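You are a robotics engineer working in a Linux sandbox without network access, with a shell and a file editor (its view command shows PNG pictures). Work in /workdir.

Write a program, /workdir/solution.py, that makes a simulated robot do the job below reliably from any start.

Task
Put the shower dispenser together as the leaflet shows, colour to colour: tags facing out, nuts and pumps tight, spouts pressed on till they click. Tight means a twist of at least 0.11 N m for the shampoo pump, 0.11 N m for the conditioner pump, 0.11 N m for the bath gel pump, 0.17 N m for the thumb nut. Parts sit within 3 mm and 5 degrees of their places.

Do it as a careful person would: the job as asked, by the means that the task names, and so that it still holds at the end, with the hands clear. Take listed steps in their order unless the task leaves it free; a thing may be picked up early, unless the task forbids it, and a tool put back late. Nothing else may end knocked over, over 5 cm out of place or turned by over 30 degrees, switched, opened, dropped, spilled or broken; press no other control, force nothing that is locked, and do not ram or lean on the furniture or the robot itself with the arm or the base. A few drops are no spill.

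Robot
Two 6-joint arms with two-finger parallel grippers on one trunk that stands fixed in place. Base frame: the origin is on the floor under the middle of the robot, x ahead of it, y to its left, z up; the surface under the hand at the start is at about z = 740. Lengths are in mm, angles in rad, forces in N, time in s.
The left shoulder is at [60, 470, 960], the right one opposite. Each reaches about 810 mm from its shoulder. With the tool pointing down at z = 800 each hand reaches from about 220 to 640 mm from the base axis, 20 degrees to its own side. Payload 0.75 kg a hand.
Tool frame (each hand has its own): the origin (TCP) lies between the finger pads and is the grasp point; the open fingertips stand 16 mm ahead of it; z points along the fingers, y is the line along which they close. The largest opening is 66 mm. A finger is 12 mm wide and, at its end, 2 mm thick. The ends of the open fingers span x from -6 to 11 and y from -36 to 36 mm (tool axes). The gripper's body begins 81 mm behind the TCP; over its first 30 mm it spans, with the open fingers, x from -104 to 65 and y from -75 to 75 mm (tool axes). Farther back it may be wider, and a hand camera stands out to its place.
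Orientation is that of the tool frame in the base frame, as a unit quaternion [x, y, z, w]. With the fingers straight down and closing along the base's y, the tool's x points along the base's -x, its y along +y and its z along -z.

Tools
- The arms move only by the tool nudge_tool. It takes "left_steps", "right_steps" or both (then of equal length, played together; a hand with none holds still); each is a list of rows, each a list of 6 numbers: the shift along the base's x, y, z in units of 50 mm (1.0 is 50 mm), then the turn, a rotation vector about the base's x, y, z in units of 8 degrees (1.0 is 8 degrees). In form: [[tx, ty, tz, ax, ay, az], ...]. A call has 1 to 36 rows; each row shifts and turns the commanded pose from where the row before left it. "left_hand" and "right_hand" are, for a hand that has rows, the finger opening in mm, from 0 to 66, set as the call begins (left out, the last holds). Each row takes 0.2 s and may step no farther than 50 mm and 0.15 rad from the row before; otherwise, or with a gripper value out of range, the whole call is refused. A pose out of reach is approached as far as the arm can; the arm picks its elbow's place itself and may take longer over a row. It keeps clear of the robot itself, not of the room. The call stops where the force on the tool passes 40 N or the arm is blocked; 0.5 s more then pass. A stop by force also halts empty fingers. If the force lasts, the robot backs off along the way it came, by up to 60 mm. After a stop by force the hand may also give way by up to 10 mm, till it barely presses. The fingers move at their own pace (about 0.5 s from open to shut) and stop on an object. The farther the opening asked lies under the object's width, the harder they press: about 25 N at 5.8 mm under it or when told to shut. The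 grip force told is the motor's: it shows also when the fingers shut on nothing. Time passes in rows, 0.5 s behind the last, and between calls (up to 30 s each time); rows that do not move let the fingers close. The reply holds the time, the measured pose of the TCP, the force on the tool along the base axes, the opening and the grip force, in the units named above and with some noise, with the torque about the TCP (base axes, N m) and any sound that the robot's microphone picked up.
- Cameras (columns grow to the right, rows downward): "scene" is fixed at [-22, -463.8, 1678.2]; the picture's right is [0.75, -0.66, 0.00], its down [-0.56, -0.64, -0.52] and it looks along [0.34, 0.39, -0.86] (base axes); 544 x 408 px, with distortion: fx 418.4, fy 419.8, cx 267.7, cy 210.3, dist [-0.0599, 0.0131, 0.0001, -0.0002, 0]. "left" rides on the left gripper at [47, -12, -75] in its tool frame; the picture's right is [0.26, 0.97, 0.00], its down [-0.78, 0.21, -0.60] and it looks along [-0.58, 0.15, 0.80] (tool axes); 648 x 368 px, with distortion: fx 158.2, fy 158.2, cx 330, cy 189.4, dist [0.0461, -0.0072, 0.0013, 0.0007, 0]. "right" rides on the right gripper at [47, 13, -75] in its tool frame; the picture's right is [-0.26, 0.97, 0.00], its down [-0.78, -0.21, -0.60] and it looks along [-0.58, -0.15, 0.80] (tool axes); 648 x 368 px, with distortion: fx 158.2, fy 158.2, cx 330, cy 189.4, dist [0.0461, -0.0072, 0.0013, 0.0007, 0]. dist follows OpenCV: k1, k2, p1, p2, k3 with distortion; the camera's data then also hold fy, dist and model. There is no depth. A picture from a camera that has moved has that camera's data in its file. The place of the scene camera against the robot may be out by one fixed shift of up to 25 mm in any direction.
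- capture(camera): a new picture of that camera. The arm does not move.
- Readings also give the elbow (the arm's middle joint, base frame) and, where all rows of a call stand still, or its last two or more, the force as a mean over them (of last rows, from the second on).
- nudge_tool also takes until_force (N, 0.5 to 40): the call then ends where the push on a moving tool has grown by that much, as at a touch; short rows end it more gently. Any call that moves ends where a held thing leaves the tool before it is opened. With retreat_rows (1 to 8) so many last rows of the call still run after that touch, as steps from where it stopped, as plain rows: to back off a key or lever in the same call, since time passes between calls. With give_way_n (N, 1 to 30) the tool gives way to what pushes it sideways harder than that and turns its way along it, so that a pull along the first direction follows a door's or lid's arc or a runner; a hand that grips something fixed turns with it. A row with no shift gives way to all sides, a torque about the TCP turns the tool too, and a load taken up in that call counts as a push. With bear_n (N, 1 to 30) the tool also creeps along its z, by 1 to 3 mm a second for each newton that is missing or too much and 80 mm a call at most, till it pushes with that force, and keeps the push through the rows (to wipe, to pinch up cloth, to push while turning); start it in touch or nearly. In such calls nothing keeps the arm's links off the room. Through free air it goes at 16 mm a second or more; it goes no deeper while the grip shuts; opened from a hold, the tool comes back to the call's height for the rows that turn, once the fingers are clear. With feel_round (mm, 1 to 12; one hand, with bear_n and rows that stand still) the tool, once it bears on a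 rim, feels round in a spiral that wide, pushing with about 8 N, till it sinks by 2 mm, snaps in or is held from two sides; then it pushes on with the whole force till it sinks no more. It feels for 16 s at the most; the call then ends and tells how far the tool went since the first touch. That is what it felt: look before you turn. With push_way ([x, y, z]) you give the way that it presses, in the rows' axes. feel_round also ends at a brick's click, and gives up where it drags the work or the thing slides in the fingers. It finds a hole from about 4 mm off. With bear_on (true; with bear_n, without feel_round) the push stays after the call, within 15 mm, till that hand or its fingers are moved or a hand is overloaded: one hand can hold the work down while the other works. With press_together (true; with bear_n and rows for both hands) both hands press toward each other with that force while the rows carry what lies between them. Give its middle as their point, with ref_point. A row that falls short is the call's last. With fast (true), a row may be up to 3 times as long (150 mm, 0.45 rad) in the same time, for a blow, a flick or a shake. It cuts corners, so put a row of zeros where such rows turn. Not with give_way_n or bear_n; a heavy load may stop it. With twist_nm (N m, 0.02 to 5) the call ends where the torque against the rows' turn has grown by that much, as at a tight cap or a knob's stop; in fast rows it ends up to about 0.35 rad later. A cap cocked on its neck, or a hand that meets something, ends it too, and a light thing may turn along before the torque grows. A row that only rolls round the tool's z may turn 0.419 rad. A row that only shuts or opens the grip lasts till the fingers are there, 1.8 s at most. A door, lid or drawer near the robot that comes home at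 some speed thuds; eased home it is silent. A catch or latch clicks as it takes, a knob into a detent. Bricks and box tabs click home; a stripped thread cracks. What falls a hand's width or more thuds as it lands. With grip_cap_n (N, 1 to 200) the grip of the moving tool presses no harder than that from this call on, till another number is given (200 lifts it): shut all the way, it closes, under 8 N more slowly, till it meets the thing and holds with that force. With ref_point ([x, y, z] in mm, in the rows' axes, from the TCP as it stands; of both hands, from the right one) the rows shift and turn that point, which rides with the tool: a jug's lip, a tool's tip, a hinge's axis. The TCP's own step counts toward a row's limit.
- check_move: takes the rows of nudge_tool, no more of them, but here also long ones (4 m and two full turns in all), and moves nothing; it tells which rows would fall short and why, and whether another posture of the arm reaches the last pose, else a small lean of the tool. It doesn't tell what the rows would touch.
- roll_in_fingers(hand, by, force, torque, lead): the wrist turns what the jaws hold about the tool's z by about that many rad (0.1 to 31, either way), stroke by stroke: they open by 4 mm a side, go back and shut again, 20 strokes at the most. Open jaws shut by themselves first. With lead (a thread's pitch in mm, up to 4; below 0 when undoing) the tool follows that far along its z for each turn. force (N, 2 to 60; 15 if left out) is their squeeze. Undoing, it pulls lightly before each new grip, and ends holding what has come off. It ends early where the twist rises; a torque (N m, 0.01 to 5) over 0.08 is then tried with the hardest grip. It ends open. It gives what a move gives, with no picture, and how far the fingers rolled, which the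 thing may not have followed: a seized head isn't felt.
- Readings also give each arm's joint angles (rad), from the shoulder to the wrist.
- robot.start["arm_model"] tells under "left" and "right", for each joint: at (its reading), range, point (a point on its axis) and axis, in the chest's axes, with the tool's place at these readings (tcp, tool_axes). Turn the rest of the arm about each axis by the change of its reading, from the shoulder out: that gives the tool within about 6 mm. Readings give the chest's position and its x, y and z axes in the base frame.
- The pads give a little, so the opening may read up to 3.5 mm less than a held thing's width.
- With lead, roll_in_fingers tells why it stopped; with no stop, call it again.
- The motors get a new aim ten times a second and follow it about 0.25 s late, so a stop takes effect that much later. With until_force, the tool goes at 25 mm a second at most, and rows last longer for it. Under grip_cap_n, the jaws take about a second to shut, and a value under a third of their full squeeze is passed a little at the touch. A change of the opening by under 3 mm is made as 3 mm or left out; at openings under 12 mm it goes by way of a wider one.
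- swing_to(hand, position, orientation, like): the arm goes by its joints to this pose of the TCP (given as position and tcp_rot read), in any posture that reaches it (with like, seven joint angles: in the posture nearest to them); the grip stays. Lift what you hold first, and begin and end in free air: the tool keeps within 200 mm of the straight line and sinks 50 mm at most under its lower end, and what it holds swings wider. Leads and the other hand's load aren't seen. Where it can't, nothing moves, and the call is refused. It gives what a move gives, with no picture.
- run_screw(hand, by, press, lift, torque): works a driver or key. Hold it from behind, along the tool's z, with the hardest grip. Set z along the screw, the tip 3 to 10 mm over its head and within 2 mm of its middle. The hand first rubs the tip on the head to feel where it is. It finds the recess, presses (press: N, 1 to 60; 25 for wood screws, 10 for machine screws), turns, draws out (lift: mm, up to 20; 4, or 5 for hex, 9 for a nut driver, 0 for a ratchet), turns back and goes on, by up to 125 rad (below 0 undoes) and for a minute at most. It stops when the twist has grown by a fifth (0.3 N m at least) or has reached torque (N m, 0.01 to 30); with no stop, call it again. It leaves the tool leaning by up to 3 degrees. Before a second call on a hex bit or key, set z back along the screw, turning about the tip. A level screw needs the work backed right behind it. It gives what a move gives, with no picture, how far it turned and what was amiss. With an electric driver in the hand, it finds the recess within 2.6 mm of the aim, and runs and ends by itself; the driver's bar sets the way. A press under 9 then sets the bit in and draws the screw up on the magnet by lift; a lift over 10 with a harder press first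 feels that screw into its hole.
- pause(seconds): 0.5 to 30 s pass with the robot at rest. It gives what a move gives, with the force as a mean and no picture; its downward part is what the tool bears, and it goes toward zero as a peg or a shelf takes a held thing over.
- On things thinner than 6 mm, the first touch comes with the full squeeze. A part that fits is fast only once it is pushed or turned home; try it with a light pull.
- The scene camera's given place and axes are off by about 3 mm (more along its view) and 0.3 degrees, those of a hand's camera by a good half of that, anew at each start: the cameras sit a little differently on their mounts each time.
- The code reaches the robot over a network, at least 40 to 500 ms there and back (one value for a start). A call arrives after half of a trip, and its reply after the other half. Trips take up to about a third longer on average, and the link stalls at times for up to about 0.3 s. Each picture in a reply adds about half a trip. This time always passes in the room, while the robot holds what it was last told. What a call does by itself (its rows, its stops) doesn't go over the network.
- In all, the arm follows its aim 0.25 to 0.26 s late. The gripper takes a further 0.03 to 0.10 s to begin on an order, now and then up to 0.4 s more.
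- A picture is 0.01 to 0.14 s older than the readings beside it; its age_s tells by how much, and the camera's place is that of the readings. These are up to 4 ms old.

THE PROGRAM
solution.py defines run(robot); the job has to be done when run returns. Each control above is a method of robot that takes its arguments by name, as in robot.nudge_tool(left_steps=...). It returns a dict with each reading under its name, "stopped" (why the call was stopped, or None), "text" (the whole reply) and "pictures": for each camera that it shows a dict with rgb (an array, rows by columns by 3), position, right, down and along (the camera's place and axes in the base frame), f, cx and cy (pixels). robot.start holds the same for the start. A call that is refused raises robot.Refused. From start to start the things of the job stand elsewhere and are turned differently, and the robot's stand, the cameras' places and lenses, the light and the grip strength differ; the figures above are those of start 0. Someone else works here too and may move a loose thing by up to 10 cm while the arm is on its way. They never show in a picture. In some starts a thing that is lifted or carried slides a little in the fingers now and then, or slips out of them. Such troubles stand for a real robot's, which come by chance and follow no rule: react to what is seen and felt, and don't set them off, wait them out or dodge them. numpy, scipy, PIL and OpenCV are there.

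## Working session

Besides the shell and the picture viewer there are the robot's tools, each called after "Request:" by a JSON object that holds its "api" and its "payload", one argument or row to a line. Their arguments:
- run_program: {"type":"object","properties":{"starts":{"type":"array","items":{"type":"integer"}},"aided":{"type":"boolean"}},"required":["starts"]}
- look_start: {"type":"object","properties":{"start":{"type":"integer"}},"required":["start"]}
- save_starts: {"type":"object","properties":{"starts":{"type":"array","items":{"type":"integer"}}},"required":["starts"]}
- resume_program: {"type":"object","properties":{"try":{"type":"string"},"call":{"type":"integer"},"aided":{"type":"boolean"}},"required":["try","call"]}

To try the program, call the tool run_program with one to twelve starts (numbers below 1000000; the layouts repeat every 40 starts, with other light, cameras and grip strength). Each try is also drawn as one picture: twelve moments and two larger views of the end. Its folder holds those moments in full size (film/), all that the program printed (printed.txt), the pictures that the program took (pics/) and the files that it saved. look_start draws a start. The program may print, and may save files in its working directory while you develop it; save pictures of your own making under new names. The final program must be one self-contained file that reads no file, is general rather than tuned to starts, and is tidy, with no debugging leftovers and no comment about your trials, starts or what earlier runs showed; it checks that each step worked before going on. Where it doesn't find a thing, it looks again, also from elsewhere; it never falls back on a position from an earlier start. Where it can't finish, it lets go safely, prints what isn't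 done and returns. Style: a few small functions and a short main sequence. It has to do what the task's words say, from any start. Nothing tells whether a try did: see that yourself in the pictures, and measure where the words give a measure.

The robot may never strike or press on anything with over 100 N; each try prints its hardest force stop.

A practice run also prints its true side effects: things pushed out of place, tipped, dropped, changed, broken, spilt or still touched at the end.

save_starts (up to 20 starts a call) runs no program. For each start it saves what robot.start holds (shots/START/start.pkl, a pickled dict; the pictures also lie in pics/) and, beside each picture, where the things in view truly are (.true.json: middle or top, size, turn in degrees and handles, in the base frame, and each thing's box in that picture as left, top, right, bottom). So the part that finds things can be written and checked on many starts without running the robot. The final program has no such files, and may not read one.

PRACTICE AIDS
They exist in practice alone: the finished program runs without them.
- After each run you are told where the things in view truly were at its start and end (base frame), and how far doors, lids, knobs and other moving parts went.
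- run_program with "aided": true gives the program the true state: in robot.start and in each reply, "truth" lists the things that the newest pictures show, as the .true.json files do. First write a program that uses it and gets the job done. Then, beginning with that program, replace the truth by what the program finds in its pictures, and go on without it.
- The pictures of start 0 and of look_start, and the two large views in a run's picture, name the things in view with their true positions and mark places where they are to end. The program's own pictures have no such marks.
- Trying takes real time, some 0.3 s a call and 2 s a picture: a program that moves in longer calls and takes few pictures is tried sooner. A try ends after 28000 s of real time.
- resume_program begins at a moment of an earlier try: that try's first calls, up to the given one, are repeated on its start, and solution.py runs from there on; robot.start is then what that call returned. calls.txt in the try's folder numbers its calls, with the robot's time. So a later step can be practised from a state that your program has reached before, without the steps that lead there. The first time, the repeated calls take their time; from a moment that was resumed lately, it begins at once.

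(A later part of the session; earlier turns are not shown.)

```bash
cd /workdir/src && python3 sm.py 050; grep -h "spout angle" ../runs/050_*/notes.txt | cut -c1-140
```

```text
#119/39 t2701 n1605 stirs 7 7 missing
     thumb nut: [330 t590 p72]  in row 17 (right hand): the held thing left the tool
     thumb nut: [496 t866 p127] the thumb nut is not to be seen
     thumb nut: [645 t1106 p181] the thumb nut is not to be seen
     thumb nut: [884 t1522 p276] the thumb nut is not to be seen
     thumb nut: [1151 t1965 p377] the thumb nut is not to be seen
     thumb nut: [1300 t2216 p431] the thumb nut is not to be seen
     thumb nut: [1450 t2456 p485] the thumb nut is not to be seen
     thumb nut: [1601 t2695 p539] the thumb nut is not to be seen
     >> Stopped: the thumb nut is not to be seen. Not done: thumb nut, shampoo pump, conditioner p
#120/0 t1325 n717 stirs 9 srefill(-0,1,0;-3,0) bspout(0,-0,0;3,0)
     shampoo spout: [660 t1217 p117] the right arm finds no clear way
#121/1 t1422 n778 stirs 13 srefill(-0,1,0;-3,0) cspout(-1,-0,0;-3,0) H(-47,79;-2)
     conditioner pump: [570 t1026 p99] the conditioner pump is not between the fingers
#122/2 t1887 n843 stirs 22
     shampoo pump: [430 t908 p83]  in row 4 (right hand): the held thing left the tool
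     shampoo pump: [502 t1089 p102] the shampoo pump does not go in
     shampoo pump: [503 t1094 p102] no hand can move the shampoo pump
     shampoo spout: [738 t1648 p132] the right arm finds no clear way
#123/3 t1255 n686 stirs 8
#124/4 t1465 n795 stirs 10 bspout(2,-0,0;4,0)
     conditioner tag: [102 t164 p34] the conditioner tag does not go in
     conditioner tag: [117 t182 p35] the conditioner tag does not go in
#150/30 t1594 n774 stirs 17 H(-71,61;1)
     shampoo spout: [680 t1436 p114] the left arm finds no clear way
#151/31 t2072 n961 stirs 17 cspout(0,1,0;3,0) H(-15,94;-2)
     shampoo refill: [281 t570 p63] the shampoo refill does not go in
     thumb nut: [479 t1014 p84]  in row 4 (left hand): the held thing left the tool
#154/34 t2482 n1268 stirs 24 stag(-2,1,6;0,16) H(-46,79;-3)
     shampoo tag: [112 t217 p37] the shampoo tag does not sit right
     shampoo tag: [123 t254 p41] no hand can move the shampoo tag
     shampoo tag: [183 t391 p60] no hand can move the shampoo tag
     shampoo tag: [193 t422 p64] no hand can move the shampoo tag
     shampoo tag: [212 t469 p69] the fingers did not shut as they should
     shampoo tag: [260 t578 p89] the shampoo tag does not stay where it is seen
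     bath gel tag: [364 t752 p113] the bath gel tag does not go in
     bath gel tag: [378 t768 p114] the bath gel tag does not go in
     shampoo refill: [438 t900 p124] the shampoo refill does not go in
     shampoo refill: [457 t953 p125] the shampoo refill does not go in
     conditioner refill: [521 t1082 p134] the conditioner refill does not go in
     lock plate: [576 t1157 p144]  in row 5 (left hand): the held thing left the tool
#158/38 t1924 n883 stirs 46 btag(2,1,6;0,16) cspout(-1,0,0;-3,0) H(-29,17;-13)
     bath gel tag: [205 t455 p49] the bath gel tag does not go in
     bath gel refill: [246 t561 p55] the bath gel refill does not go in
     bath gel refill: [264 t615 p56] the bath gel refill does not go in
     shampoo spout: [722 t1525 p117] the right arm finds no clear way
     shampoo spout: [757 t1625 p120] the shampoo spout does not go in
     shampoo spout: [778 t1685 p121] the shampoo spout does not go in
#182/22 t594 n300 stirs 0 13 missing
     shampoo tag: [163 t298 p55]  in row 14 (left hand): the held thing left the tool
     shampoo tag: [173 t330 p59] no hand can move the shampoo tag
     shampoo tag: [209 t400 p66] no hand can move the shampoo tag
     shampoo tag: [246 t487 p73] no hand can move the shampoo tag
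     shampoo tag: [272 t547 p78] no hand can move the shampoo tag
     shampoo tag: [280 t560 p81] no hand can move the shampoo tag
     shampoo tag: [288 t574 p84] no hand can move the shampoo tag
     shampoo tag: [296 t587 p87] no hand can move the shampoo tag
     >> Stopped: no hand can move the shampoo tag. Not done: shampoo tag, shampoo refill, conditio
#189/29 t1602 n842 stirs 12 H(-153,120;-12)
     thumb nut: [339 t624 p75]  in row 5 (right hand): the held thing left the tool
[651 t1205 p115] spout angle 1.03 TRUE [ 0.5 -0.2  0. ] yaw 3 tilt 0
[689 t1270 p122] spout angle -2.21 TRUE [-0.7  0.4  0. ] yaw -1 tilt 0
[715 t1320 p127] spout angle -0.43 TRUE [-0.2 -0.6  0. ] yaw -1 tilt 0
[718 t1307 p118] spout angle 2.29 TRUE [0.1 0.3 0. ] yaw 1 tilt 0
[753 t1379 p123] spout angle -0.89 TRUE [-0.9 -0.   0. ] yaw -3 tilt 0
[776 t1414 p128] spout angle 0.49 TRUE [0.1 0.7 0. ] yaw -2 tilt 0
[777 t1740 p137] spout angle -0.13 TRUE [0.  0.6 0. ] yaw 2 tilt 0
[812 t1830 p142] spout angle -1.82 TRUE [-0.6  0.7  0. ] yaw -2 tilt 0
[841 t1882 p147] spout angle 0.50 TRUE [ 0.1 -0.8  0. ] yaw 1 tilt 0
[605 t1092 p108] spout angle -3.20 TRUE [-0.5 -0.1  0. ] yaw -1 tilt 0
[617 t1112 p109] spout angle -0.38 TRUE [-0.5 -0.1  0. ] yaw 0 tilt 0
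[655 t1200 p117] spout angle -1.37 TRUE [-0.4  0.   0. ] yaw -1 tilt 0
[684 t1250 p122] spout angle -0.15 TRUE [-0.3  0.1  0. ] yaw 0 tilt 0
[718 t1305 p120] spout angle -1.26 TRUE [ 0.4 -0.9  0. ] yaw 2 tilt 0
[748 t1371 p125] spout angle 0.05 TRUE [0.4 0.  0. ] yaw 1 tilt 0
[781 t1438 p130] spout angle -3.59 TRUE [ 0.5 -0.1  0. ] yaw 1 tilt 0
[793 t1460 p131] spout angle 2.23 TRUE [ 1.5 -0.   0. ] yaw 4 tilt 0
[713 t1487 p119] spout angle 0.07 TRUE [0.3 0.  0. ] yaw 1 tilt 0
[744 t1543 p124] spout angle 1.10 TRUE [1.3 0.5 0. ] yaw 1 tilt 0
[772 t1588 p129] spout angle -1.24 TRUE [0.1 0.7 0. ] yaw -1 tilt 0
[873 t1877 p127] spout angle 2.70 TRUE [0.4 0.9 0. ] yaw 3 tilt 0
[906 t1954 p132] spout angle -1.70 TRUE [0.1 1.5 0. ] yaw 1 tilt 0
[941 t2037 p137] spout angle 1.40 TRUE [1.6 0.3 0. ] yaw 2 tilt 0
[1195 t2353 p210] spout angle -0.78 TRUE [ 0.6 -0.7  0. ] yaw 1 tilt 0
[1223 t2401 p215] spout angle -3.39 TRUE [-0.7 -0.   0. ] yaw -2 tilt 0
[1235 t2423 p216] spout angle 1.41 TRUE [0.5 0.7 0. ] yaw 0 tilt 0
[1266 t2477 p221] spout angle 1.28 TRUE [-0.2 -0.7  0. ] yaw 2 tilt 0
[814 t1767 p126] spout angle 0.25 TRUE [0.4 0.4 0. ] yaw 2 tilt 0
[845 t1839 p131] spout angle -2.72 TRUE [-1.1  0.5  0. ] yaw -3 tilt 0
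[881 t1920 p136] spout angle -2.05 TRUE [-0.7  1.   0. ] yaw -2 tilt 0
[778 t1482 p126] spout angle -2.78 TRUE [-1.1  1.4  0. ] yaw 0 tilt 0
[811 t1544 p131] spout angle -1.01 TRUE [-0.6  0.7  0. ] yaw 0 tilt 0
[840 t1597 p136] spout angle -0.32 TRUE [-0.1  0.1  0. ] yaw 0 tilt 0
```

```bash
cd /workdir/src && cat nt.sh; ./nt.sh 050 158 185 300 'settle|learn' | cut -c1-190
```

```text
#!/bin/bash
# nt.sh RUN START from to [exclude]: notes between two calls
awk -v a=$3 -v b=$4 '{n=substr($1,2)+0; if(n>=a&&n<=b) print}' /workdir/runs/0$1_start$2/notes.txt | grep -v -E "\] (${5:-settle|found})" | sed -E 's/ t[0-9]+ / /; s/(\.[0-9])[0-9]( |\])/\1\2/g; s/ +/ /g; s/\[ /[/g; s/ \]/]/g; s/; the commanded.*//' | cut -c1-150awk: fatal: cannot open file `/workdir/runs/0050_start158/notes.txt' for reading: No such file or directory
```

```bash
cd /workdir/src && sed -n 60,290p b_models.py
```

```text
    return np.vstack([np.c_[x + r * np.cos(a), y + r * np.sin(a), np.full(sides, z)] for r, z in profile])


def round_square(half, radius, z):
    return [((half - radius + radius * np.cos(a)) * sx, (half - radius + radius * np.sin(a)) * sy, z)
            for sx, sy, a in product((1, -1), (1, -1), np.linspace(0, np.pi / 2, 4))]


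PITCH, POST, ROW, CLIP = 75.0, 128.0, 5.0, -46.3
BAY = {"green": -PITCH, "pink": 0.0, "yellow": PITCH}


def holder_shape():
    pieces = [("steel", box(-144.6, 144.6, -55, 54.6, 7.6, 7.9)), ("steel", box(-144.6, 144.6, 51.3, 54.6, 7.9, 84.8))]
    for x, s in product(BAY.values(), (-1, 1)):
        pieces += [("black", box(x - 26.7, x + 26.7, ROW + s * 23.8, ROW + s * 26.7, 7.9, 27.7)),
                   ("black", box(x + s * 23.8, x + s * 26.7, ROW - 26.7, ROW + 26.7, 7.9, 27.7)),
                   ("black", box(x + s * 25.6, x + s * 28.9, CLIP - 5.9, CLIP + 5.9, 7.9, 22))]
        pieces += [("black", box(x + s * 20.1, x + s * 28.9, CLIP + t * 3, CLIP + t * 5.9, 7.9, 22)) for t in (-1, 1)]
    for x in (-POST, POST):
        pieces += [("bright", lathe([(6.6, 8), (6.6, 121.7)], x, ROW, 16)), ("unseen", lathe([(3, 121.7), (3, 138)], x, ROW, 8))]
    return pieces


def refill_shape(colour):
    body = round_square(21.6, 9.6, 0.5) + round_square(22.8, 9.6, 3) + round_square(22.8, 9.6, 104) + round_square(15.6, 12.6, 111.2)
    return [(colour, np.array(body)), (colour, lathe([(11.8, 111.2), (11.8, 137.2)]))]


def tag_shape(colour):
    return [(colour, np.r_[box(-25, 25, -2, 2, 1.8, 31.7), box(-23.2, 23.2, -2, 2, 0, 33.5)])]


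def plate_shape():
    return ([("slate", box(-142, 142, -21.9, 21.9, 0, 6))]
            + [("bright", lathe([(13.9, 6), (13.9, 6.1)], x)) for x in BAY.values()]
            + [("black", lathe([(3.9, 6), (3.9, 6.1)], x, sides=12)) for x in (-POST, POST)])


def nut_shape():
    return [("steel", lathe([(11.9, 10.2), (11.9, 11.5)])), ("black", lathe([(3.4, 11.6), (3.4, 11.7)], sides=12))]


def pump_shape(colour):
    """The origin is the middle of the collar's lower rim."""
    white = ([(6.7, 17.6), (6.7, 26)], [(3, 26), (3, 35.2)], [(5.2, 0), (5.2, -17.5), (2, -25.8)], [(2, -25.8), (2, -108)])
    return [(colour, lathe([(16.1, 0), (16.1, 16), (14.8, 17.6)]))] + [("white", lathe(p, sides=12)) for p in white]


def spout_shape(colour):
    root, bend, mouth = (apply(shift(0, -y, z) @ turn(0, tilt * DEG), lathe([(r, 0)], sides=8))
                         for r, y, z, tilt in ((3.3, 10, 15.8, 90), (2.8, 32.8, 15.8, 90), (2.5, 36.4, 12.2, 135)))
    return [(colour, lathe([(11.4, 0.3), (11.9, 19), (11.4, 20)])), (colour, np.r_[root, bend]), (colour, np.r_[bend, mouth])]


@lru_cache(None)
def fingers(opening):
    pieces = []
    for s in (-1, 1):
        wedge = np.r_[box(-2.2, 8.4, 0.3, 2.1, 15.2, 15.2), box(20.2, 20.2, 7.3, 29.2, -45, -45), box(-29.7, -29.7, 8.5, 26.9, -57.4, -57.4)]
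        knuckle = lathe([(10, 7.3), (10, 26.9)], 16.4, -50, 12)[:, [0, 2, 1]]
        for corners in (wedge, knuckle, box(-18.9, 18.3, 7.3, 26.9, -81, -56)):
            pieces.append(("black", (corners + [0, opening / 2, 0]) * [1, s, 1]))
    return Model(pieces, 1.0)


def spins(count):
    return [turn(2, 2 * np.pi * k / count) for k in range(count)]


PADS = shift(1.5, 0, 9)


def swung(in_hand, angle):
    return PADS @ turn(1, angle) @ inv(PADS) @ in_hand


def grips(point, width, yaws, leans, cost=0.0):
    """Ways to hold a part at a point: (cost, pose of the tool in the part's frame, width held)."""
    return [(cost, shift(*point) @ tool_down(yaw * DEG, lean * DEG) @ inv(PADS), width) for yaw, lean in product(yaws, range(-leans, leans + 1, 8))]


class Thing:
    """Something on the table.

    solids: upright blocks (x0, x1, y0, y1, z0, z1, r), grown sideways by r, that the hands keep off.
    grips, alike: how it can be held, and which turns leave it the same.
    askew: by how many degrees a hand may lean sideways while it lies low, since the shutting fingers will tilt it.
    rests: how it can lie on the table, the usual way first; rock: how far it may be tilted from that.
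    place: where it belongs, in the holder's frame; thread, pitch: how far and how fast it screws down to there.
    ledges: the heights above its seat at which it can catch on its way in; feel: how far round to feel for the opening.
    firm: a grip on less than this width will only do for moving it about the table.
    shy: what it costs to put it in with the camera below the hand, from where the holder is not seen.
    swing: by about what angle it may swing between the pads; proud: how far above its seat it counts as in.
    faint: the least share of its outline that shows when it sits right; tried: the holds chosen for it so far.
    """

    solids, grips, alike, rests, rock, step = (), (), spins(1), spins(1), 0.01, 1.2
    askew, firm, shy, ledges, feel, swing, proud, thread, pitch = (), 0, 2.5, (), 3.0, 0.12, 7.0, 0.0, 0.0
    faint, tried = 0.4, ()

    def __init__(self, name, place=None, *colour):
        self.name, self.place, self.model = name, place, Model(self.shape(*colour), self.step)
        self.pose, self.last_seen, self.seat, self.not_at = None, None, None, []
        self.turned, self.missed, self.done = 0.0, 0, False

    def lose(self):
        """Note that the thing is not where it was thought to be."""
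        self.last_seen, self.pose, self.seat = self.pose, None, None
        self.not_at.append(self.last_seen)

    def whole_turn(self):
        return 2 * np.pi * self.thread / self.pitch

    def turned_like(self, pose, other):
        """Of the poses that look the same as this one, that which is nearest to the other."""
        angle, step = yaw_of(inv(pose) @ other), 2 * np.pi / len(self.alike)
        return pose @ turn(2, angle if step < 1 else step * round(angle / step))

    def top(self, pose):
        return (self.model.corners @ pose[2, :3]).max() + pose[2, 3]

    def bottom(self, pose):
        return (self.model.corners @ pose[2, :3]).min(initial=0) + pose[2, 3]


class Holder(Thing):
    shape, step = staticmethod(holder_shape), 2.5
    solids = ([(-145, 145, -55, 55, 0, 8, 0), (-145, 145, 51, 55, 0, 86, 0)]
              + [(x, x, ROW, ROW, 0, z, r) for x in (-POST, POST) for z, r in ((122, 6.5), (138, 3))]
              + [(x + d - 4.5, x + d + 4.5, CLIP - 6, CLIP + 6, 0, 22, 0) for x in BAY.values() for d in (-24.5, 24.5)])
    grips = (sum((grips((x, ROW, 18), 4, (90, 270), 48) for x in (-100, -25, 25, 100)), [])
             + sum((grips((x, -20, 18), 4, (0, 180), 48) for x in BAY.values()), [])
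             + sum((grips((x, ROW, z), 13, range(0, 360, 20), 56, z / 20) for x in (-POST, POST) for z in (35, 65)), [])
             + sum((grips((x, 53, 60), 4, (0, 180), 48, 4) for x in (-120, 0, 120)), []))


class Dispenser:
    """The room that the holder takes up once the parts are on it."""

    solids = [*Holder.solids, (-142, 142, -19, 29, 0, 139, 0), (-POST + 36, POST - 36, -12, 22, 0, 178, 0)]


class Tag(Thing):
    shape = staticmethod(tag_shape)
    solids, ledges, feel, rock = [(-25, 25, -2.5, 2.5, 0, 34, 0)], [14.0], 2.2, 0.03
    rests = [shift(z=5), shift(), shift(z=2) @ turn(0, -90 * DEG)]
    grips = grips((0, 0, 26), 5, (0, 180), 64) + grips((0, 0, 27), 50, (90, 270), 96, 1)
    flips = [np.eye(4)] + [shift(z=16.75) @ turn(axis, np.pi) @ shift(z=-16.75) for axis in range(3)]

    def turned_like(self, pose, other):
        return min((pose @ flip for flip in self.flips), key=lambda pose: norm(gap(pose, other)[3:]))


class Refill(Thing):
    shape = staticmethod(refill_shape)
    solids, alike, ledges = [(-14, 14, -14, 14, 0, 110, 9), (0, 0, 0, 0, 0, 138, 12.5)], spins(4), [20.0]
    firm, askew, rests = 46, (-24, -12, 12, 24), [shift(), shift(z=22.8) @ turn(1, 90 * DEG)]
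    grips = (grips((0, 0, 95), 46, range(0, 360, 90), 88) + grips((0, 0, 127), 24, range(0, 360, 15), 56, 4)
             + sum((grips((0, 0, z), 46, range(0, 360, 90), 144, 3 + abs(z - 60) / 20) for z in (35, 60, 85)), []))


class Plate(Thing):
    shape = staticmethod(plate_shape)
    solids, alike, ledges, rests, faint = [(-142, 142, -22, 22, 0, 6, 0)], spins(2), [24.0], [shift(z=12), shift()], 0.25
    grips = grips((0, 0, 3), 44, (0, 180), 48) + sum((grips((x, 0, 4.5), 50, (90, 270), 32, 4) for x in (-PITCH / 2, PITCH / 2)), [])


class Nut(Thing):
    shape = staticmethod(nut_shape)
    solids, alike, ledges = [(0, 0, 0, 0, 0, 12, 12.5)], spins(18), [5.0]
    thread, pitch, twists, hold = 6.0, 1.0, (0.13, 0.23), (12, 24)
    grips = grips((0, 0, 8.5), 24, range(0, 360, 20), 48)
    askew, proud = (-12, 12), 1.3


class Pump(Thing):
    shape = staticmethod(pump_shape)
    solids = [(0, 0, 0, 0, z0, z1, r) for z0, z1, r in ((0, 17, 16.5), (-22, 26, 7), (-110, 36, 3))]
    alike, ledges, rests, rock = spins(24), [116.0, 9.0], [shift(z=16) @ turn(1, 85 * DEG)], 0.08
    thread, pitch, twists, hold = 6.0, 3.0, (0.11, 0.17), (11, 33)
    firm, shy, feel, swing = 33, 25.0, 5.0, 0.2
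    grips = (sum((grips((0, 0, 8.5), 33, {roll, -roll, 180 + roll, 180 - roll}, 136, roll / 14) for roll in (0, 10, 20, 28)), [])
             + sum((grips((0, 0, z), 4, (-30, -15, 0, 15, 30, 150, 165, 180, 195, 210), 136, 5 - z / 40) for z in (-35, -55, -75, -95)), []))


class Spout(Thing):
    shape = staticmethod(spout_shape)
    solids, ledges = [(0, 0, 0, 0, 0, 20, 12.5), (-3.5, 3.5, -38, 0, 10, 19, 0)], [9.0]
    rests = [shift()] + [shift(z=11.7) @ turn(1, way * DEG) @ turn(2, way * DEG / 6) for way in (90, -90)]
    grips = grips((0, 0, 11), 24, (90, 270), 88) + grips((0, 0, 11), 24, (50, 70, 110, 130, 230, 250, 290, 310), 56, 0.7)
    askew, proud, shy = (-22, -11, 11, 22), 3.5, 8.0


class Fixture(Thing):
    """Something that is only in the way."""

    material, step, alike = "white", 4.0, spins(2)

    def shape(self):
        return [(self.material, lathe([(r, block[4]), (r, block[5])]) if r else box(*block)) for *block, r in self.solids]


class PumpStand(Fixture):
    solids = [(-85, 85, -35, 35, 0, 4, 0), (-85, 85, -20, 20, 116, 120, 0), (-85, -81, -20, 20, 4, 116, 0), (81, 85, -20, 20, 4, 116, 0)]
    grips = (sum((grips((x, 0, 117), 40, (0, 180), 48, abs(x) / 50) for x in (-60, 0, 60)), [])
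             + sum((grips((x, y, 35), 4, (90, 270), 56, 3) for x in (-83, 83) for y in (-8, 8)), []))
    first_pose = None


class TagStand(Fixture):
    material, solids = "steel", [(-110, 110, -20, 20, 0, 5, 0), (-110, 110, -8, 8, 5, 14, 0)]


class PlateRest(Fixture):
    solids = [(x, x + 10, y0, y1, 0, z, 0) for x in (-45, 35) for y0, y1, z in ((-30, 30, 12), (-30, -24, 20), (24, 30, 20))]


class Roll(Fixture):
    solids, alike = [(0, 0, 0, 0, 0, 230, 56)], spins(24)


class Leaflet(Fixture):
    material, alike = "steel", spins(1)
    solids = [(-211, 211, z * 0.49 - 2, 195, 0, z + 20, 0) for z in range(0, 261, 19)]

    def shape(self):
        return [(self.material, apply(turn(0, -26 * DEG), box(-210, 210, 0, 2, 0, 297)))]


HOLDER = Model(holder_shape(), 2.5)  # DEV
```

```bash
cd /workdir/src && ./nt.sh 50 158 185 235 'settle|learn'; echo; ./nt.sh 50 154 95 125 'settle|learn'; echo ...;  ./nt.sh 50 154 255 345 'settle|learn|found'
```

```text
[187 p47] grasp 5 3.3 32.6 [-0.4 0.9 -0.5 -0.0 0.0 -0.0]
[189 p48] edges 0.6 49
[189 p48] in hand bath gel tag [1.0 0.4 -0.1 0.0 0.3 0.6]
[191 p49] edges 0.8 64
[191 p49] in hand bath gel tag [0.4 -0.0 -0.0 0.4 0.4 -0.5]
[191 p49] hover TRUE [-2.3 -1.2 5.1] yaw -0 tilt 1
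[195 p49] sink [0.0 -0.2 8.1 -0.0 -0.0 0.0]
[196 p49] raked 0.7 [1.6 -0.5 8.3 0.0 -0.1 0.0]
[197 p49] sink [0.9 -0.6 8.4 -0.3 -0.4 -0.2]
[198 p49] raked 1 [-0.6 -2.1 8.2 -0.0 -0.0 -0.5]
[199 p49] sink [-0.0 -2.6 7.4 -0.5 -0.0 -0.2]
[200 p49] raked 1.3 [1.3 -1.8 8.3 -0.1 -0.2 -0.4]
[201 p49] sink [0.6 -1.4 8.3 -0.4 -0.1 -0.0]
[202 p49] raked 0.7 [1.5 0.4 8.3 -0.0 -0.3 -0.2]
[203 p49] sink [1.3 -0.5 8.4 -0.3 -0.3 0.1]
[204 p49] raked 1.7 [1.3 -1.7 7.9 0.2 0.0 -0.0]
[205 p49] sink [0.6 -1.4 8.3 -0.5 -0.2 -0.3]
[205 p49] TROUBLE the bath gel tag does not go in
[206 p49] chose bath gel tag left 1.1 4.8 [330.5 -49.5 748.] 8.8 0
[208 p50] edges 0.8 64
[208 p50] in hand bath gel tag [0.6 -0.0 -0.0 0.3 0.5 -0.4]
[208 p50] hover TRUE [-1.6 -1.3 5.5] yaw -0 tilt 2
[212 p50] sink [0.5 0.4 7.8 -0.2 0.0 0.1]
[213 p50] raked 0.7 [0.6 -0.8 7.6 0.3 -0.0 0.1]
[214 p50] sink [0.6 -0.4 7.8 -0.2 -0.1 0.0]
[215 p50] raked 1 [0.9 -0.8 7.6 -0.0 -0.3 -0.2]
[217 p50] sink [0.4 -1.3 6.1 -0.3 -0.4 -0.0]
[218 p51] edges 0.9 60
[218 p51] in hand bath gel tag [-1.3 0.0 -0.1 0.1 7.1 -0.0]
[218 p51] passed 6.8 TRUE [-2.4 -1.9 5.] yaw -1 tilt 5
[220 p51] placed TRUE [-0.2 -1. 6.] yaw 0 tilt 18
[221 p52] seat bath gel tag 0.7 61 [-0.4 0.5 0.0 -0.7 -0.0 -1.3] TRUE [-0.2 -1. 6.] yaw 0 tilt 18
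[221 p52] ===== bath gel refill real 585
[221 p52] chose bath gel refill left 2.9 46 [379.9 -62.8 748.] 32.0 0
[224 p53] locate bath gel refill 0.9 111 [3.1 1.8 -0.3 -0.0 0.0 -0.4] TRUE [0.9 1.6 -0.5] yaw 179 tilt 0
[228 p53] grasp 46 45.5 33.4 [-0.0 0.7 0.7 -0.3 0.4 0.2]
[230 p54] edges 0.8 107
[230 p54] in hand bath gel refill [0.5 -0.6 0.2 -0.3 0.1 -0.7]
[232 p55] edges 0.8 106
[232 p55] in hand bath gel refill [-0.1 -0.1 0.0 -0. -0.1 -0.1]
[232 p55] hover TRUE [-1.4 -1.9 0.2] yaw 179 tilt 1
[235 p55] sink [1.1 -0.4 19.5 -0.4 0.0 0.0]

[98 p32] sink [-0.6 -1.0 7.1 -0.4 0.1 -0.1]
[99 p32] raked 0.7 [0.8 -3.0 4.9 0.0 0.1 -0.3]
[101 p32] sink [-1.9 -0.6 0.5 -0.0 0.4 -0.2]
[102 p33] edges 0.7 40
[102 p33] in hand shampoo tag [-2.0 0. 4.4 0. 1.2 -0.2]
[102 p33] passed 1.2 TRUE [-0.4 5. 3.7] yaw 0 tilt 18
[104 p33] placed TRUE [1.5 10.4 -4.] yaw 0 tilt 47
[105 p34] seat shampoo tag 0.5 41 [-0.1 -0.1 -0.0 0.0 -0.0 -0.1] TRUE [1.5 10.4 -4.] yaw 0 tilt 47
[107 p35] seat shampoo tag 0.0 1 [0.1 0.1 0. -0.0 0.0 -0.1] TRUE [1.5 10.4 -4.] yaw 0 tilt 47
[109 p36] seat shampoo tag 0.3 19 [-0. -0.3 -0. -0. -0. 0.1] TRUE [1.5 10.4 -4.] yaw 0 tilt 47
[112 p37] seat shampoo tag 0.2 10 [0.7 -0.2 -0. 0.0 0.1 -0.1] TRUE [1.5 10.4 -4.] yaw 0 tilt 47
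[112 p37] TROUBLE the shampoo tag does not sit right
[121 p40] propped shampoo tag 0.9 49 [492.0 23. 754.5 -60.2 1.4 8.7]
[123 p41] locate shampoo tag 0.7 56 [0.3 0.3 0.2 0.5 -0.1 2.3] TRUE [-2.3 -2.6 -2.3] yaw -180 tilt 47
[123 p41] ink -1 0.10
[123 p41] TROUBLE no hand can move the shampoo tag
[125 p41] remoteness 4.7 12.14
[125 p41] chose conditioner refill left 4.6 46 [505. 455. 746.5] 8.0 0
...
[256 p88] locate shampoo tag 0.6 30 [-11.6 4.2 0.6 0.0 0.3 -25.4] TRUE [-2.3 -2.9 -1.4] yaw -35 tilt 46
[256 p88] ink -1 0.00
[260 p89] locate shampoo tag 0.0 0 [0. 0. 0. 0. 0. 0.] TRUE [-2.3 -2.9 -1.4] yaw -35 tilt 46
[260 p89] TROUBLE the shampoo tag does not stay where it is seen
[271 p92] locate shampoo tag 0.7 38 [-4.4 -5.4 -0.5 0.2 -0.6 -0.1] TRUE [0. 6. -0.4] yaw -179 tilt 46
[271 p92] ink -1 -0.00
[274 p93] locate shampoo tag 0.4 29 [2.9 -4.3 0.7 0.3 0.2 4.5] TRUE [2.3 1. -1.1] yaw 177 tilt 46
[282 p97] locate shampoo tag 0.7 32 [-7.9 4.8 0.4 0.2 0.0 154.3] TRUE [3.8 -3.6 3.4] yaw 144 tilt 46
[282 p97] ink -1 0.00
[285 p98] locate shampoo tag 0.9 52 [-5.2 11.8 0.2 0.1 -0.2 -36.0] TRUE [0.4 8.9 3.1] yaw 0 tilt 46
[285 p98] ink 1 -0.01
[285 p98] chose shampoo tag left 3.7 5 [492.5 51.3 748.] 24.0 0
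[288 p99] locate shampoo tag 0.6 42 [-0.2 1.3 0.0 -0.0 -0.1 0.2] TRUE [0.4 10.3 3.] yaw 0 tilt 46
[295 p99] grasp 5 3.5 32.3 [-3.0 -8.5 -10.6 1.3 -0.5 -0.3]
[297 p100] edges 0.4 34
[297 p100] in hand shampoo tag [-0. 0. 0. 0. -0. 0.]
[299 p101] edges 0.4 41
[299 p101] in hand shampoo tag [-0.7 0.1 -0.1 -0.0 -5.9 0.7]
[299 p101] hover TRUE [1.8 1.8 6.2] yaw 0 tilt 1
[306 p101] sink [-0.9 0.2 5.0 0.1 0.3 0.1]
[307 p102] edges 0.4 28
[307 p102] in hand shampoo tag [0. -0. 0. -0. 0. -0.]
[307 p102] passed 0.2 TRUE [2.2 1.3 5.8] yaw 1 tilt 7
[309 p102] placed TRUE [0.7 -0.5 7.] yaw 1 tilt 18
[310 p103] seat shampoo tag 0.9 78 [-0.4 -2.4 0.1 -0.5 -0.1 2.0] TRUE [0.7 -0.5 7.] yaw 1 tilt 18
[310 p103] ===== conditioner tag real 751
[312 p104] locate conditioner tag 0.9 96 [-2.0 0.5 1.1 -0.9 -1.0 0.6] TRUE [2. 2.3 0.7] yaw -0 tilt 0
[312 p104] ink -1 0.17
[312 p104] chose conditioner tag left 1.8 5 [416.5 40.3 748.] 8.0 0
[314 p105] locate conditioner tag 1.0 93 [2.3 0.9 -0.2 1.2 0.9 -0.5] TRUE [4.8 2.4 1.] yaw 0 tilt 0
[321 p105] grasp 5 3.5 32.8 [0.4 1.1 0.2 -0.0 0.1 -0.2]
[323 p106] edges 0.7 58
[323 p106] in hand conditioner tag [1.3 0.1 -0.0 0.0 0.0 0.1]
[325 p107] edges 0.9 78
[325 p107] in hand conditioner tag [0.2 -0.1 0. 0.1 0.2 -0.3]
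[325 p107] hover TRUE [-0.9 0.6 0.6] yaw 0 tilt 1
[335 p107] sink [1.4 -1.4 -0.6 -0.5 -0.3 0.0]
[336 p108] edges 0.7 57
[336 p108] in hand conditioner tag [-0.1 -0.0 0. 0.0 -0.0 -0.0]
[336 p108] passed 0.5 TRUE [-1.5 0.3 0.9] yaw -0 tilt 0
[338 p108] placed TRUE [-0.9 0.8 0.] yaw 0 tilt 0
[339 p109] seat conditioner tag 0.9 80 [0.2 0.5 0.0 -0.1 0.0 0.1] TRUE [-0.9 0.8 0.] yaw 0 tilt 0
[339 p109] ===== bath gel tag real 782
[341 p110] locate bath gel tag 0.7 41 [5.0 -3.9 0.5 0.3 0.3 -2.4] TRUE [10.9 -0.5 4.9] yaw -1 tilt 0
[341 p110] ink -1 0.28
[341 p110] chose bath gel tag left 2.6 5 [341.7 27.9 748.] 8.0 0
[343 p111] locate bath gel tag 0.9 43 [-8.2 -4.8 0.2 -0.0 -0.2 -0.5] TRUE [1.8 -3.8 4.7] yaw -0 tilt 0
```

```bash
cd /workdir/src && grep -h "bath gel tag\|tag stand" ../runs/050_start158/notes.txt | head -12 | cut -c1-200; grep -h "found.*tag" ../runs/050_start154/notes.txt | cut -c1-200; sed -n 150,385p c_vision.py
```

```text
[53 t92 p24] found tag stand [0.53 0.72] [435.36 292.33 741.39   0.04  -0.02  87.86]
[53 t92 p24] found bath gel tag [0.36 0.64] [437.87 297.64 739.68  -0.5   -0.45  90.22]
[179 t383 p45] ===== bath gel tag real 498
[181 t388 p46] locate bath gel tag 0.84 47 [  5.74  -6.35  -0.41  -0.32  -0.16 176.87] TRUE [-2.2 -7.5  5.7] yaw 180 tilt 0
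[181 t388 p46] chose bath gel tag left 2.46 5 [330.81 -49.81 748.  ] 8.00 0
[183 t393 p47] locate bath gel tag 0.48 24 [-8.3   6.79  0.01 -0.08 -0.08  0.58] TRUE [2.2 2.3 5.7] yaw -1 tilt 0
[183 t393 p47] found bath gel tag [0.24 0.54] [435.25 290.53 740.15   0.24  -0.17 -92.41]
[189 t401 p48] in hand bath gel tag [ 1.02  0.43 -0.14  0.04  0.39  0.62]
[191 t406 p49] in hand bath gel tag [ 0.4  -0.08 -0.05  0.46  0.47 -0.59]
[205 t455 p49] TROUBLE the bath gel tag does not go in
[206 t457 p49] chose bath gel tag left 1.16 4.80 [330.59 -49.5  748.  ] 8.88 0
[208 t458 p50] in hand bath gel tag [ 0.66 -0.01 -0.06  0.35  0.59 -0.48]
[57 t90 p26] found tag stand [0.54 0.45] [424.3  241.79 740.61   0.05  -0.01  88.81]
[57 t90 p26] found shampoo tag [0.4  0.89] [427.34 322.28 745.2   -0.07  -0.29 -90.79]
[57 t90 p26] found conditioner tag [0.68 0.46] [425.82 164.98 740.06   0.08  -0.05 -88.99]
[57 t90 p26] found bath gel tag [0.37 0.53] [425.6  246.15 739.55   0.27  -0.32 -88.43]
[157 t313 p48] found shampoo tag [0.32 0.57] [476.68  30.62 744.96  -0.08   0.01 -57.38]
[165 t325 p52] found shampoo tag [0.12 0.51] [488.14  48.94 740.13   0.12   0.26 178.29]
[173 t348 p55] found shampoo tag [0.52 0.63] [471.93  33.81 740.04   0.12  -0.1  -67.35]
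[216 t475 p70] found shampoo tag [0.55 0.54] [513.54  55.21 744.99   0.32   0.01   6.44]
[222 t485 p73] found shampoo tag [0.37 0.73] [505.3   31.3  744.95  -0.25  -0.07   4.75]
[232 t509 p77] found shampoo tag [0.12 0.55] [ 499.35   53.42  745.13   -0.07   -0.09 -172.87]
[240 t523 p81] found shampoo tag [0.56 0.49] [ 515.53   35.54  740.14    0.12    0.22 -112.13]
[254 t559 p87] found shampoo tag [0.49 0.51] [ 513.53   35.56  744.7     0.02   -0.07 -112.11]
[268 t599 p91] found shampoo tag [0.17 0.45] [507.42  54.41 744.97  -0.06  -0.03   6.25]
[280 t627 p96] found shampoo tag [0.16 0.54] [ 515.94   35.16  740.21    0.15    0.23 -111.24]

    @staticmethod
    def misses(pairs, sixes):
        steps = np.array([pose_of(x) for x in sixes])
        out = []
        for picture, frame, points, edge, normal in pairs:
            poses = (frame @ steps).transpose(0, 2, 1)
            out.append(np.sum((picture.pixels(points @ poses[:, :3, :3] + poses[:, 3:, :3]) - edge) * normal, -1))
        return np.hstack(out)


def fit_on_table(views, thing, guess, off):
    """Fit a resting thing that may be `off` mm from the guess."""
    spread = [off, off, 1.5, thing.rock, thing.rock, off / thing.model.radius]
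    fit = Fit(views, thing.model, guess, spread, (7, 5, 4, 3, 2), shift(*guess[:3, 3]))
    fit.pose = thing.turned_like(fit.pose, guess)
    return fit


def contrast(picture, model, poses):
    """For some poses in the camera's frame, all near the first: how well the outline lies on changes of colour."""
    points, _, normal, material = visible_outline(picture, model, poses[0])
    if not len(points):
        return np.zeros(len(poses))
    poses = np.transpose(poses, (0, 2, 1))
    uv = picture.pixels(points @ poses[:, :3, :3] + poses[:, 3:, :3])
    colours = np.stack([sample(smoothed(picture)[0], uv + step * normal) for step in (-3, -1, 1)], -2)
    change = np.tanh(4 * norm(np.diff(np.log(colours + 10), axis=-2), axis=-1))
    if material[0] in HUE:
        inside = likeness(colours, material[0])[..., 0]
        change[..., 1] *= ramp(inside / max(0.05, np.percentile(inside[0], 75)), 0.1, 0.4)
    return (change @ [-0.2, 1]).mean(1)


def fit_by_contrast(picture, hand, model, guess, spread):
    """The pose in the hand of a part that is shiny or stands before its own colour.

    spread: how far it may have slid along the tool's axes, swung between the pads and turned about itself.
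    """
    def pose(x):
        return shift(*x[:3]) @ swung(guess, x[3]) @ turn(2, x[4])
    rng, best = np.random.default_rng(0), np.zeros((30, 5))
    for step in 0.6 * 0.8 ** np.arange(14):
        trials = np.r_[best, np.repeat(best, 12, 0) + step * rng.standard_cauchy((360, 5))]
        score = contrast(picture, model, [hand @ pose(x * spread) for x in trials]) - 0.02 * norm(trials, axis=1)
        best = trials[np.argsort(-score)[:30]]
    return pose(best[0] * spread)


def fit_by_edges(view, thing, guess):
    """The pose of a part in the hand. It is taken to have slid or swung only if that fits clearly better."""
    def sharpness(fit):
        return contrast(view[0], thing.model, [view[1] @ fit.pose])[0]

    def merit(fit):
        change = six_of(inv(PADS) @ fit.pose @ inv(guess) @ PADS)
        return fit.worth() - 0.025 * norm(change[:3]) - 0.015 * norm(change[3:]) / thing.swing

    fit, down = Fit([view], thing.model, guess, [1.2, 0.3, 0.4, 0.008, 0.008 + thing.swing / 10, 0.015], about=PADS), -guess[:3, 2]
    for good, swing, steps in ((0.7, 0, [0]), (0.9, thing.swing, [-1, 0, 1]), (0.55, thing.swing, [-6, -5, -4, -3, -2, 2, 3, 4, 5, 6])):
        if fit.share < good:
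            guesses = [shift(*slid) @ swung(guess, k * swing) for slid, k in product((0 * down, 4.5 * down, 4.5 * UP), steps)]
            spread = [2, 0.3, 0.6, 0.008, 0.008 + swing, 0.015 + swing / 3]
            fits = [Fit([view], thing.model, other, spread, (8, 6, 4, 3, 2), PADS) for other in guesses]
            fit = max((other for other in fits if merit(other) > merit(fit) + 0.04 and sharpness(other) > sharpness(fit)), key=merit, default=fit)
    note('edges', fit.share, fit.count)  # DEV
    return thing.turned_like(fit.pose, guess) if fit.share > 0.45 else guess


# ---------------------------------------------------------------- finding things by their colours

LEVELS = np.array([4, 11, 17, 24, 31, 50, 75, 100, 118, 160, 215])
WOOD = np.array([0.23, -0.35])
WHOLE_TABLE = (160, 920, -635, 650)  # DEV


def colour_maps(picture):
    """For each material, how much each pixel looks like it (0 to 255), with the wood as white balance."""
    r, g, b = np.moveaxis(np.log(smoothed(picture)[0] + 8), -1, 0)
    red, blue, light = r - g, b - g, g - 4.8
    wood = np.hypot(red - WOOD[0], blue - WOOD[1]) < 0.12
    if wood.mean() > 0.03:
        red, blue, light = (c - np.float32(np.median(c[wood]) - w) for c, w in zip((red, blue, light), (*WOOD, 0)))
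    grey = ramp(np.hypot(red, blue), 0.33, 0.18)
    maps = {"green": ramp(red, -0.1, -0.2) * ramp(blue, -0.15, -0.35), "pink": ramp(red + blue, 0.1, 0.28),
            "yellow": ramp(blue + 1.5 * red - 0.2 * light, -0.09, -0.22) * ramp(red, 0.04, 0.12), "steel": grey,
            "wood": ramp(np.hypot(red - WOOD[0], blue - WOOD[1]), 0.18, 0.1),
            "white": grey * ramp(light, -0.5, 0.1), "slate": grey * ramp(light, 0.4, -0.1), "black": grey * ramp(light, -0.4, -0.9)}
    return {material: (image * 255).astype(np.uint8) for material, image in maps.items()}


def blot(picture, mask, points):
    """Clear the mask where the hull of some points of the camera's frame shows."""
    points = points[points[:, 2] > 0.3 * norm(points, axis=1)]
    if len(points):
        hull = cv2.convexHull(picture.pixels(points).round().astype(np.int32))
        cv2.polylines(cv2.fillConvexPoly(mask, hull, 0), [hull], True, 0, 4)


def spread_out(points, count):
    """Some of the points, as far apart as they can be."""
    chosen, far = [], np.full(len(points), np.inf)
    while len(chosen) < count and far.max(initial=0) > 3:
        chosen.append(points[far.argmax()])
        far = np.minimum(far, norm(points - chosen[-1], axis=1))
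    return chosen


def probes(model, rest):
    """For each material of a resting thing, points in and around it: (level, x and y, weight)."""
    rng, edge, out = np.random.default_rng(0), apply(rest, model.points), {}
    levels = LEVELS + max(0, edge[:, 2].min() // 15 * 15)
    for material in sorted(set(model.material) - {"bright", "unseen", "none"}):
        own = model.material[model.piece] == material
        a = np.sort(rng.choice(np.flatnonzero(own), 6000))
        b = a[np.lexsort((rng.random(len(a)), model.piece[a]))]
        inside = edge[a] + (edge[b] - edge[a]) * rng.uniform(0.05, 0.5, (len(a), 1))
        around = edge[a] + 7 * unit(rng.normal(size=inside.shape) * [1, 1, 0])
        around = around[cKDTree(np.r_[inside, edge[a]][:, :2]).query(around[:, :2])[0] > 5]
        depth = cKDTree(around[:, :2]).query(inside[:, :2])[0]
        for points, weight in ((inside[depth > 6.5], 1), (around, -1)):
            level = levels[abs(points[:, 2:] - levels).argmin(1)]
            chosen = spread_out(np.c_[points[:, :2], level][abs(points[:, 2] - level) < 3.6], 60)
            out.setdefault(material, []).extend((p[2], p[:2], weight / len(chosen)) for p in chosen)
    return out


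class Finder:
    """Lays the colours of some pictures over the table, level by level, and scans them for a shape."""

    def __init__(self, pictures, cameras, area):
        self.pictures, self.cameras, self.area = pictures, cameras, area
        self.maps = [colour_maps(p) for p in pictures]
        self.open = [{kind: np.full(p.size[::-1], 255, np.uint8) for kind in (*BAY, "grey", "high", "low")} for p in pictures]
        for picture, masks in zip(pictures, self.open):
            for (model, pose), kind in product(picture.screens, ("high", "low")):
                for k in range(len(model.pieces)):
                    blot(picture, masks[kind], apply(pose, model.points[model.piece == k]))

    def rule_out(self, thing):
        """Let nothing else be found in the pixels that a known thing explains or hides."""
        for k, (material, _) in enumerate(thing.model.pieces):
            points = apply(thing.pose, thing.model.points[thing.model.piece == k])
            for picture, camera, masks in zip(self.pictures, self.cameras, self.open):
                blot(picture, masks.get(material, masks["grey"]), apply(inv(camera), points))
                blot(picture, masks["low"], apply(inv(camera), points[points[:, 2] > TABLE + 36]))

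    def layer(self, material, level, cell, pad):
        """The share of the views that show the material, for each cell at that height."""
        x, y = (np.arange(low + (1.5 - pad) * cell, high + (pad + 4) * cell, 4 * cell) for low, high in (self.area[:2], self.area[2:]))
        grid = np.stack(np.meshgrid(x, y, TABLE + level, indexing="ij"), -1)[:, :, 0]
        total = np.zeros((2, 4 * len(x), 4 * len(y)), np.float32)
        for picture, camera, maps, masks in zip(self.pictures, self.cameras, self.maps, self.open):
            points = apply(inv(camera), grid)
            weight = (points[..., 2] > 0.3 * norm(points, axis=-1)) * (300 / np.clip(norm(points, axis=-1), 200, 600)) ** 3
            uv, weight = (cv2.resize(a.astype(np.float32), None, fx=4, fy=4) for a in (picture.pixels(points), weight))
            weight *= cv2.remap(masks.get(material, masks["grey"]) & masks["low" if level < 36 else "high"], uv, None, cv2.INTER_NEAREST)
            total[0] += weight * cv2.remap(maps[material], uv, None, cv2.INTER_LINEAR)
            total[1] += weight
        return cv2.GaussianBlur(((total[0] / 255 + 3) / (total[1] + 10)) ** 2, (0, 0), 0.5)

    def table_edge(self):
        """The x at which the wood begins."""
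        rows = (self.layer("wood", 0, 5.0, 0) > 0.5).sum(1)
        return self.area[0] + 5.0 * np.argmax(rows > 0.3 * rows.max())

    def scan(self, thing, rest, count=4):
        """The likeliest poses of a thing that rests in a given way, each with its score."""
        cell, spots = (3.0 if thing.model.radius < 80 else 6.0), probes(thing.model, rest)
        pad = int(max(norm(xy) for group in spots.values() for _, xy, _ in group) / cell) + 2
        layers = {(m, level): self.layer(m, level, cell, pad) for m in spots for level in {spot[0] for spot in spots[m]}}
        nx, ny = (int((high - low) / cell) for low, high in (self.area[:2], self.area[2:]))
        span = 2 * np.pi / (len(thing.alike) if abs(rest[2, 2]) > 0.9 else 1)
        best, best_yaw = np.zeros((nx, ny), np.float32), np.zeros((nx, ny))
        for yaw in np.arange(0, span, 2 / pad):
            score, spin = 1, turn(2, yaw)[:2, :2] / cell
            for material, group in spots.items():
                match = np.zeros((nx, ny), np.float32)
                for level, xy, weight in group:
                    i, j = (spin @ xy + pad).round().astype(int)
                    cv2.scaleAdd(layers[material, level][i:i + nx, j:j + ny], weight, match, match)
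                score = score * np.maximum(match if material == thing.model.material[0] else 0.4 + match, 0)
            best_yaw[score > best] = yaw
            best = np.maximum(best, score)
        found = []
        for _ in range(count):
            i, j = np.unravel_index(best.argmax(), best.shape)
            found.append((best[i, j], on_table(self.area[0] + i * cell, self.area[2] + j * cell, best_yaw[i, j]) @ rest))
            cv2.circle(best, (int(j), int(i)), 6, 0, -1)
        return found

    def best_views(self, points, others):
        """The views that show some points best."""
        views = []
        for picture, camera in zip(self.pictures, self.cameras):
            seen = apply(inv(camera), points[::len(points) // 30])
            screens = picture.screens + [(other.model, inv(camera) @ other.pose) for other in others]
            shown = picture.shows(seen, screens).mean() if picture.shows(seen, []).mean() > 0.3 else 0
            views.append((shown ** 2 / norm(seen, axis=1).mean(), (picture, inv(camera), screens)))
        return [view for worth, view in sorted(views, key=lambda v: -v[0])[:3] if worth > 0]

    def find(self, thing, rests, others, least):
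        """The best pose for a thing at which that share of its outline is seen; None if there is none."""
        best = (0.03, None)
        for score, pose in sorted((c for rest in rests for c in self.scan(thing, rest)), key=lambda c: -c[0])[:8]:
            score *= 0.3 ** any(norm(gap(pose, wrong)[:2]) < 15 for wrong in thing.not_at)
            if score > max(best[0], 0.4 * (least < 0.4)):
                fit = fit_on_table(self.best_views(apply(pose, thing.model.points), others), thing, pose, 6)
                if fit.share > least and score * fit.share ** 2 > best[0]:
                    best = (score * fit.share ** 2, fit.pose)
                    self.last = np.array([score, fit.share])  # DEV
        return best[1]

    def find_propped(self, thing, others):
        """The pose of a coloured part that lies any way up, on or against other things; None if there is none."""
        model, cell, rng, fits = thing.model, 3.0, np.random.default_rng(0), []
        space = np.stack([self.layer(model.material[0], z, cell, 0) for z in np.arange(0, 230, cell)], -1)
        corner, body = np.array([self.area[0], self.area[2], TABLE]), model.points[model.material[model.piece] == model.material[0]]
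        core, turns = 0.85 * (rng.choice(body, 90) - body.mean(0)), Rotation.random(1500, 0)
        blobs = gaussian_filter(space, np.median(core.std(0)) / cell, mode="constant")
        for _ in range(3):
            peak = np.array(np.unravel_index(blobs.argmax(), blobs.shape))
            views = self.best_views(corner + cell * peak + core / 2, others) if blobs.max() > 0.03 else []
            blobs[tuple(slice(max(0, k - 12), k + 12) for k in peak)] = 0
            spots, cores = np.tile(peak * 1.0, (1500, 1)), core @ turns.inv().as_matrix() / cell
            for step in (2, 2, 1.5, 1.5, 1, 1, 1, 0.5, 0.5, 0.5):
                trials = np.array([spots, spots + step * rng.normal(size=spots.shape)])
                score = map_coordinates(space, np.moveaxis(trials[:, :, None] + cores, -1, 0), order=0).mean(2)
                spots = trials[score.argmax(0), range(1500)]
            for k in np.argsort(-score.max(0))[:120 * bool(views)]:
                about = shift(*corner + cell * spots[k])
                guess = about @ pose_of([0, 0, 0, *turns[k].as_rotvec()]) @ shift(*-body.mean(0))
                fits.append(Fit(views, model, guess, [5, 5, 5, 0.3, 0.3, 0.3], (7, 7, 5, 4, 3, 2), about))
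        best = max(fits, key=Fit.worth, default=None)
        if best: note('propped', thing.name, best.share, best.count, six_of(best.pose) / UNITS)  # DEV
        return best.pose if best and best.worth() > 0.47 else None
```

```bash
cd /workdir/src && ./nt.sh 50 182 158 212 'settle|learn|edges'; cat why.py; cat show.py | head -20
```

```text
[160 p54] grasp 5 3.4 32.4 [0.6 -0.5 0.4 0.0 0.1 0.]
[162 p55] in hand shampoo tag [0.5 0.1 -0.0 0.0 -0.0 0.2]
[163 p55] STOPPED stopped in row 14 (left hand): the held thing left the tool
[163 p55] TROUBLE the left arm was stopped: stopped in row 14 (left hand): the held thing left the tool
[171 p58] propped shampoo tag 0.5 75 [232.6 344.4 847.8 54.7 68.3 13.6]
[173 p59] locate shampoo tag 0.2 32 [-8.5 20.1 -0.1 0.3 -0.3 82.3] TRUE [-11.6 41.6 -103.6] yaw 10 tilt 85
[173 p59] found shampoo tag [0.9 1.] [284.8 404.2 741.9 -29.9 -110.3 110.]
[173 p59] ink -1 0.40
[173 p59] TROUBLE no hand can move the shampoo tag
[175 p59] remoteness 0.0 6.26
[175 p59] chose conditioner refill left 4.6 46 [575. 490. 746.5] 8.0 0
[177 p60] locate conditioner refill 1.0 162 [0.5 1.6 -3.2 0.1 0.0 -2.4] TRUE [-1.2 1.7 1.2] yaw -179 tilt 0
[181 p60] grasp 46 45.6 32.9 [0.3 1.0 -1.9 -0.0 -0.2 0.0]
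[183 p61] in hand conditioner refill [0.3 0.1 0.1 0.0 0.4 -0.1]
[186 p61] set down [0.6 -0.3 -0.8 -0.2 0.0 0.1]
[188 p61] chose shampoo pump right 8.0 33 [401.2 -420. 762.5] 7.0 0
[191 p62] locate shampoo pump 0.9 231 [0.8 -0.4 -1.4 -0.0 -1.2 -0.2] TRUE [1.2 -0.2 -2.3] yaw 90 tilt 83
[195 p62] grasp 33 30.4 32.5 [0.2 -0.1 -0.9 0.1 0.1 0.0]
[197 p63] in hand shampoo pump [0.3 0.3 0.0 -0.0 0.1 0.3]
[200 p63] set down [-0.0 0.8 2.9 0.0 -0.0 -0.5]
[207 p65] found shampoo tag [0.8 1.] [284.4 403.0 743.3 -30.1 -109.2 110.0]
[209 p66] locate shampoo tag 1.0 100 [-0.1 1.3 0.5 -0.4 -1.0 1.1] TRUE [-0.2 0.1 1.] yaw 179 tilt 85
[209 p66] ink -1 0.36
[209 p66] TROUBLE no hand can move the shampoo tag
[211 p66] remoteness 0.0 3.39
[211 p66] chose bath gel spout right 5.4 24 [425.7 -499.2 746.5] 0.0 0
from ck import *
import time
def why(b,p):
    room=b.room(p);G=b.calibration.holder()@p.place@shift(z=p.thread);t=time.time()
    tk=list(takes(room,all_holds(b.arms,p),p,p.pose));print(p.name,six_of(p.pose)/UNITS,'takes',len(tk),[(h.arm.side[0],h.width,round(h.cost,1)) for h in tk[:3]],'puts',[(h.arm.side[0],round(h.cost,1)) for h in islice(puts(room,all_holds(b.arms,p),p,G,p.ledges),3)],round(time.time()-t,1))
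    for c in transfers(room,b.arms,tk,p,G):
        a=c.arm;load=load_points(p,inv(c.grip));t=time.time()
        print('  ',a.side,c.width,round(c.cost,1),c.pose[:3,3].round(),'way',c.then.way.round(),'free',[round(room.clearance(a,q,c.width,load),1) for q in(above(c.then),above(c))],bool(route(room,a,above(c.then),above(c),c.width,p,inv(c.grip))),bool(route(b.room(),a,a.q,above(c.then),c.width+WIDE)),round(time.time()-t,1))
if __name__=='__main__':
    for s,n in((61,'conditioner pump'),(79,'shampoo pump'),(75,'shampoo tag')):
        b=ck(40,s);why(b,named(b,n))
    b=ck(40,61);a=b.arms[1];room=b.room();t=time.time()
    for _ in range(200): room.clearance(a,a.q,30)
    print((time.time()-t)/200)
import sys; sys.path.insert(0,'/workdir/dev')
from c_vision import *
from mont import mont
import notes
def draw(p,items,scale=2,gamma=.7,rgb=None):
    im=cv2.resize((255*((p.rgb if rgb is None else rgb)[...,::-1]/255)**gamma).astype(np.uint8),None,fx=scale,fy=scale,interpolation=cv2.INTER_CUBIC)
    for it in items:
        model,M=it[:2];col=it[2] if len(it)>2 else (0,0,255)
        _,uv,_,_=visible_outline(p,model,M,it[3] if len(it)>3 else None)
        for u,v in (uv+.5)*scale: im[int(v),int(u)]=col
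    return im
if __name__=='__main__':
    # show.py RUN[_START] cols scale ids
    a=sys.argv;rs=a[1].split('_');P=notes.pics(notes.load(*rs));ids=[int(i) for i in a[4:]]
    mont([(255*(notes.pic(P[i])['rgb'][...,::-1]/255)**.8).astype(np.uint8) for i in ids],int(a[2]),'/workdir/view/a.png',float(a[3]),True,[str(i) for i in ids])
```

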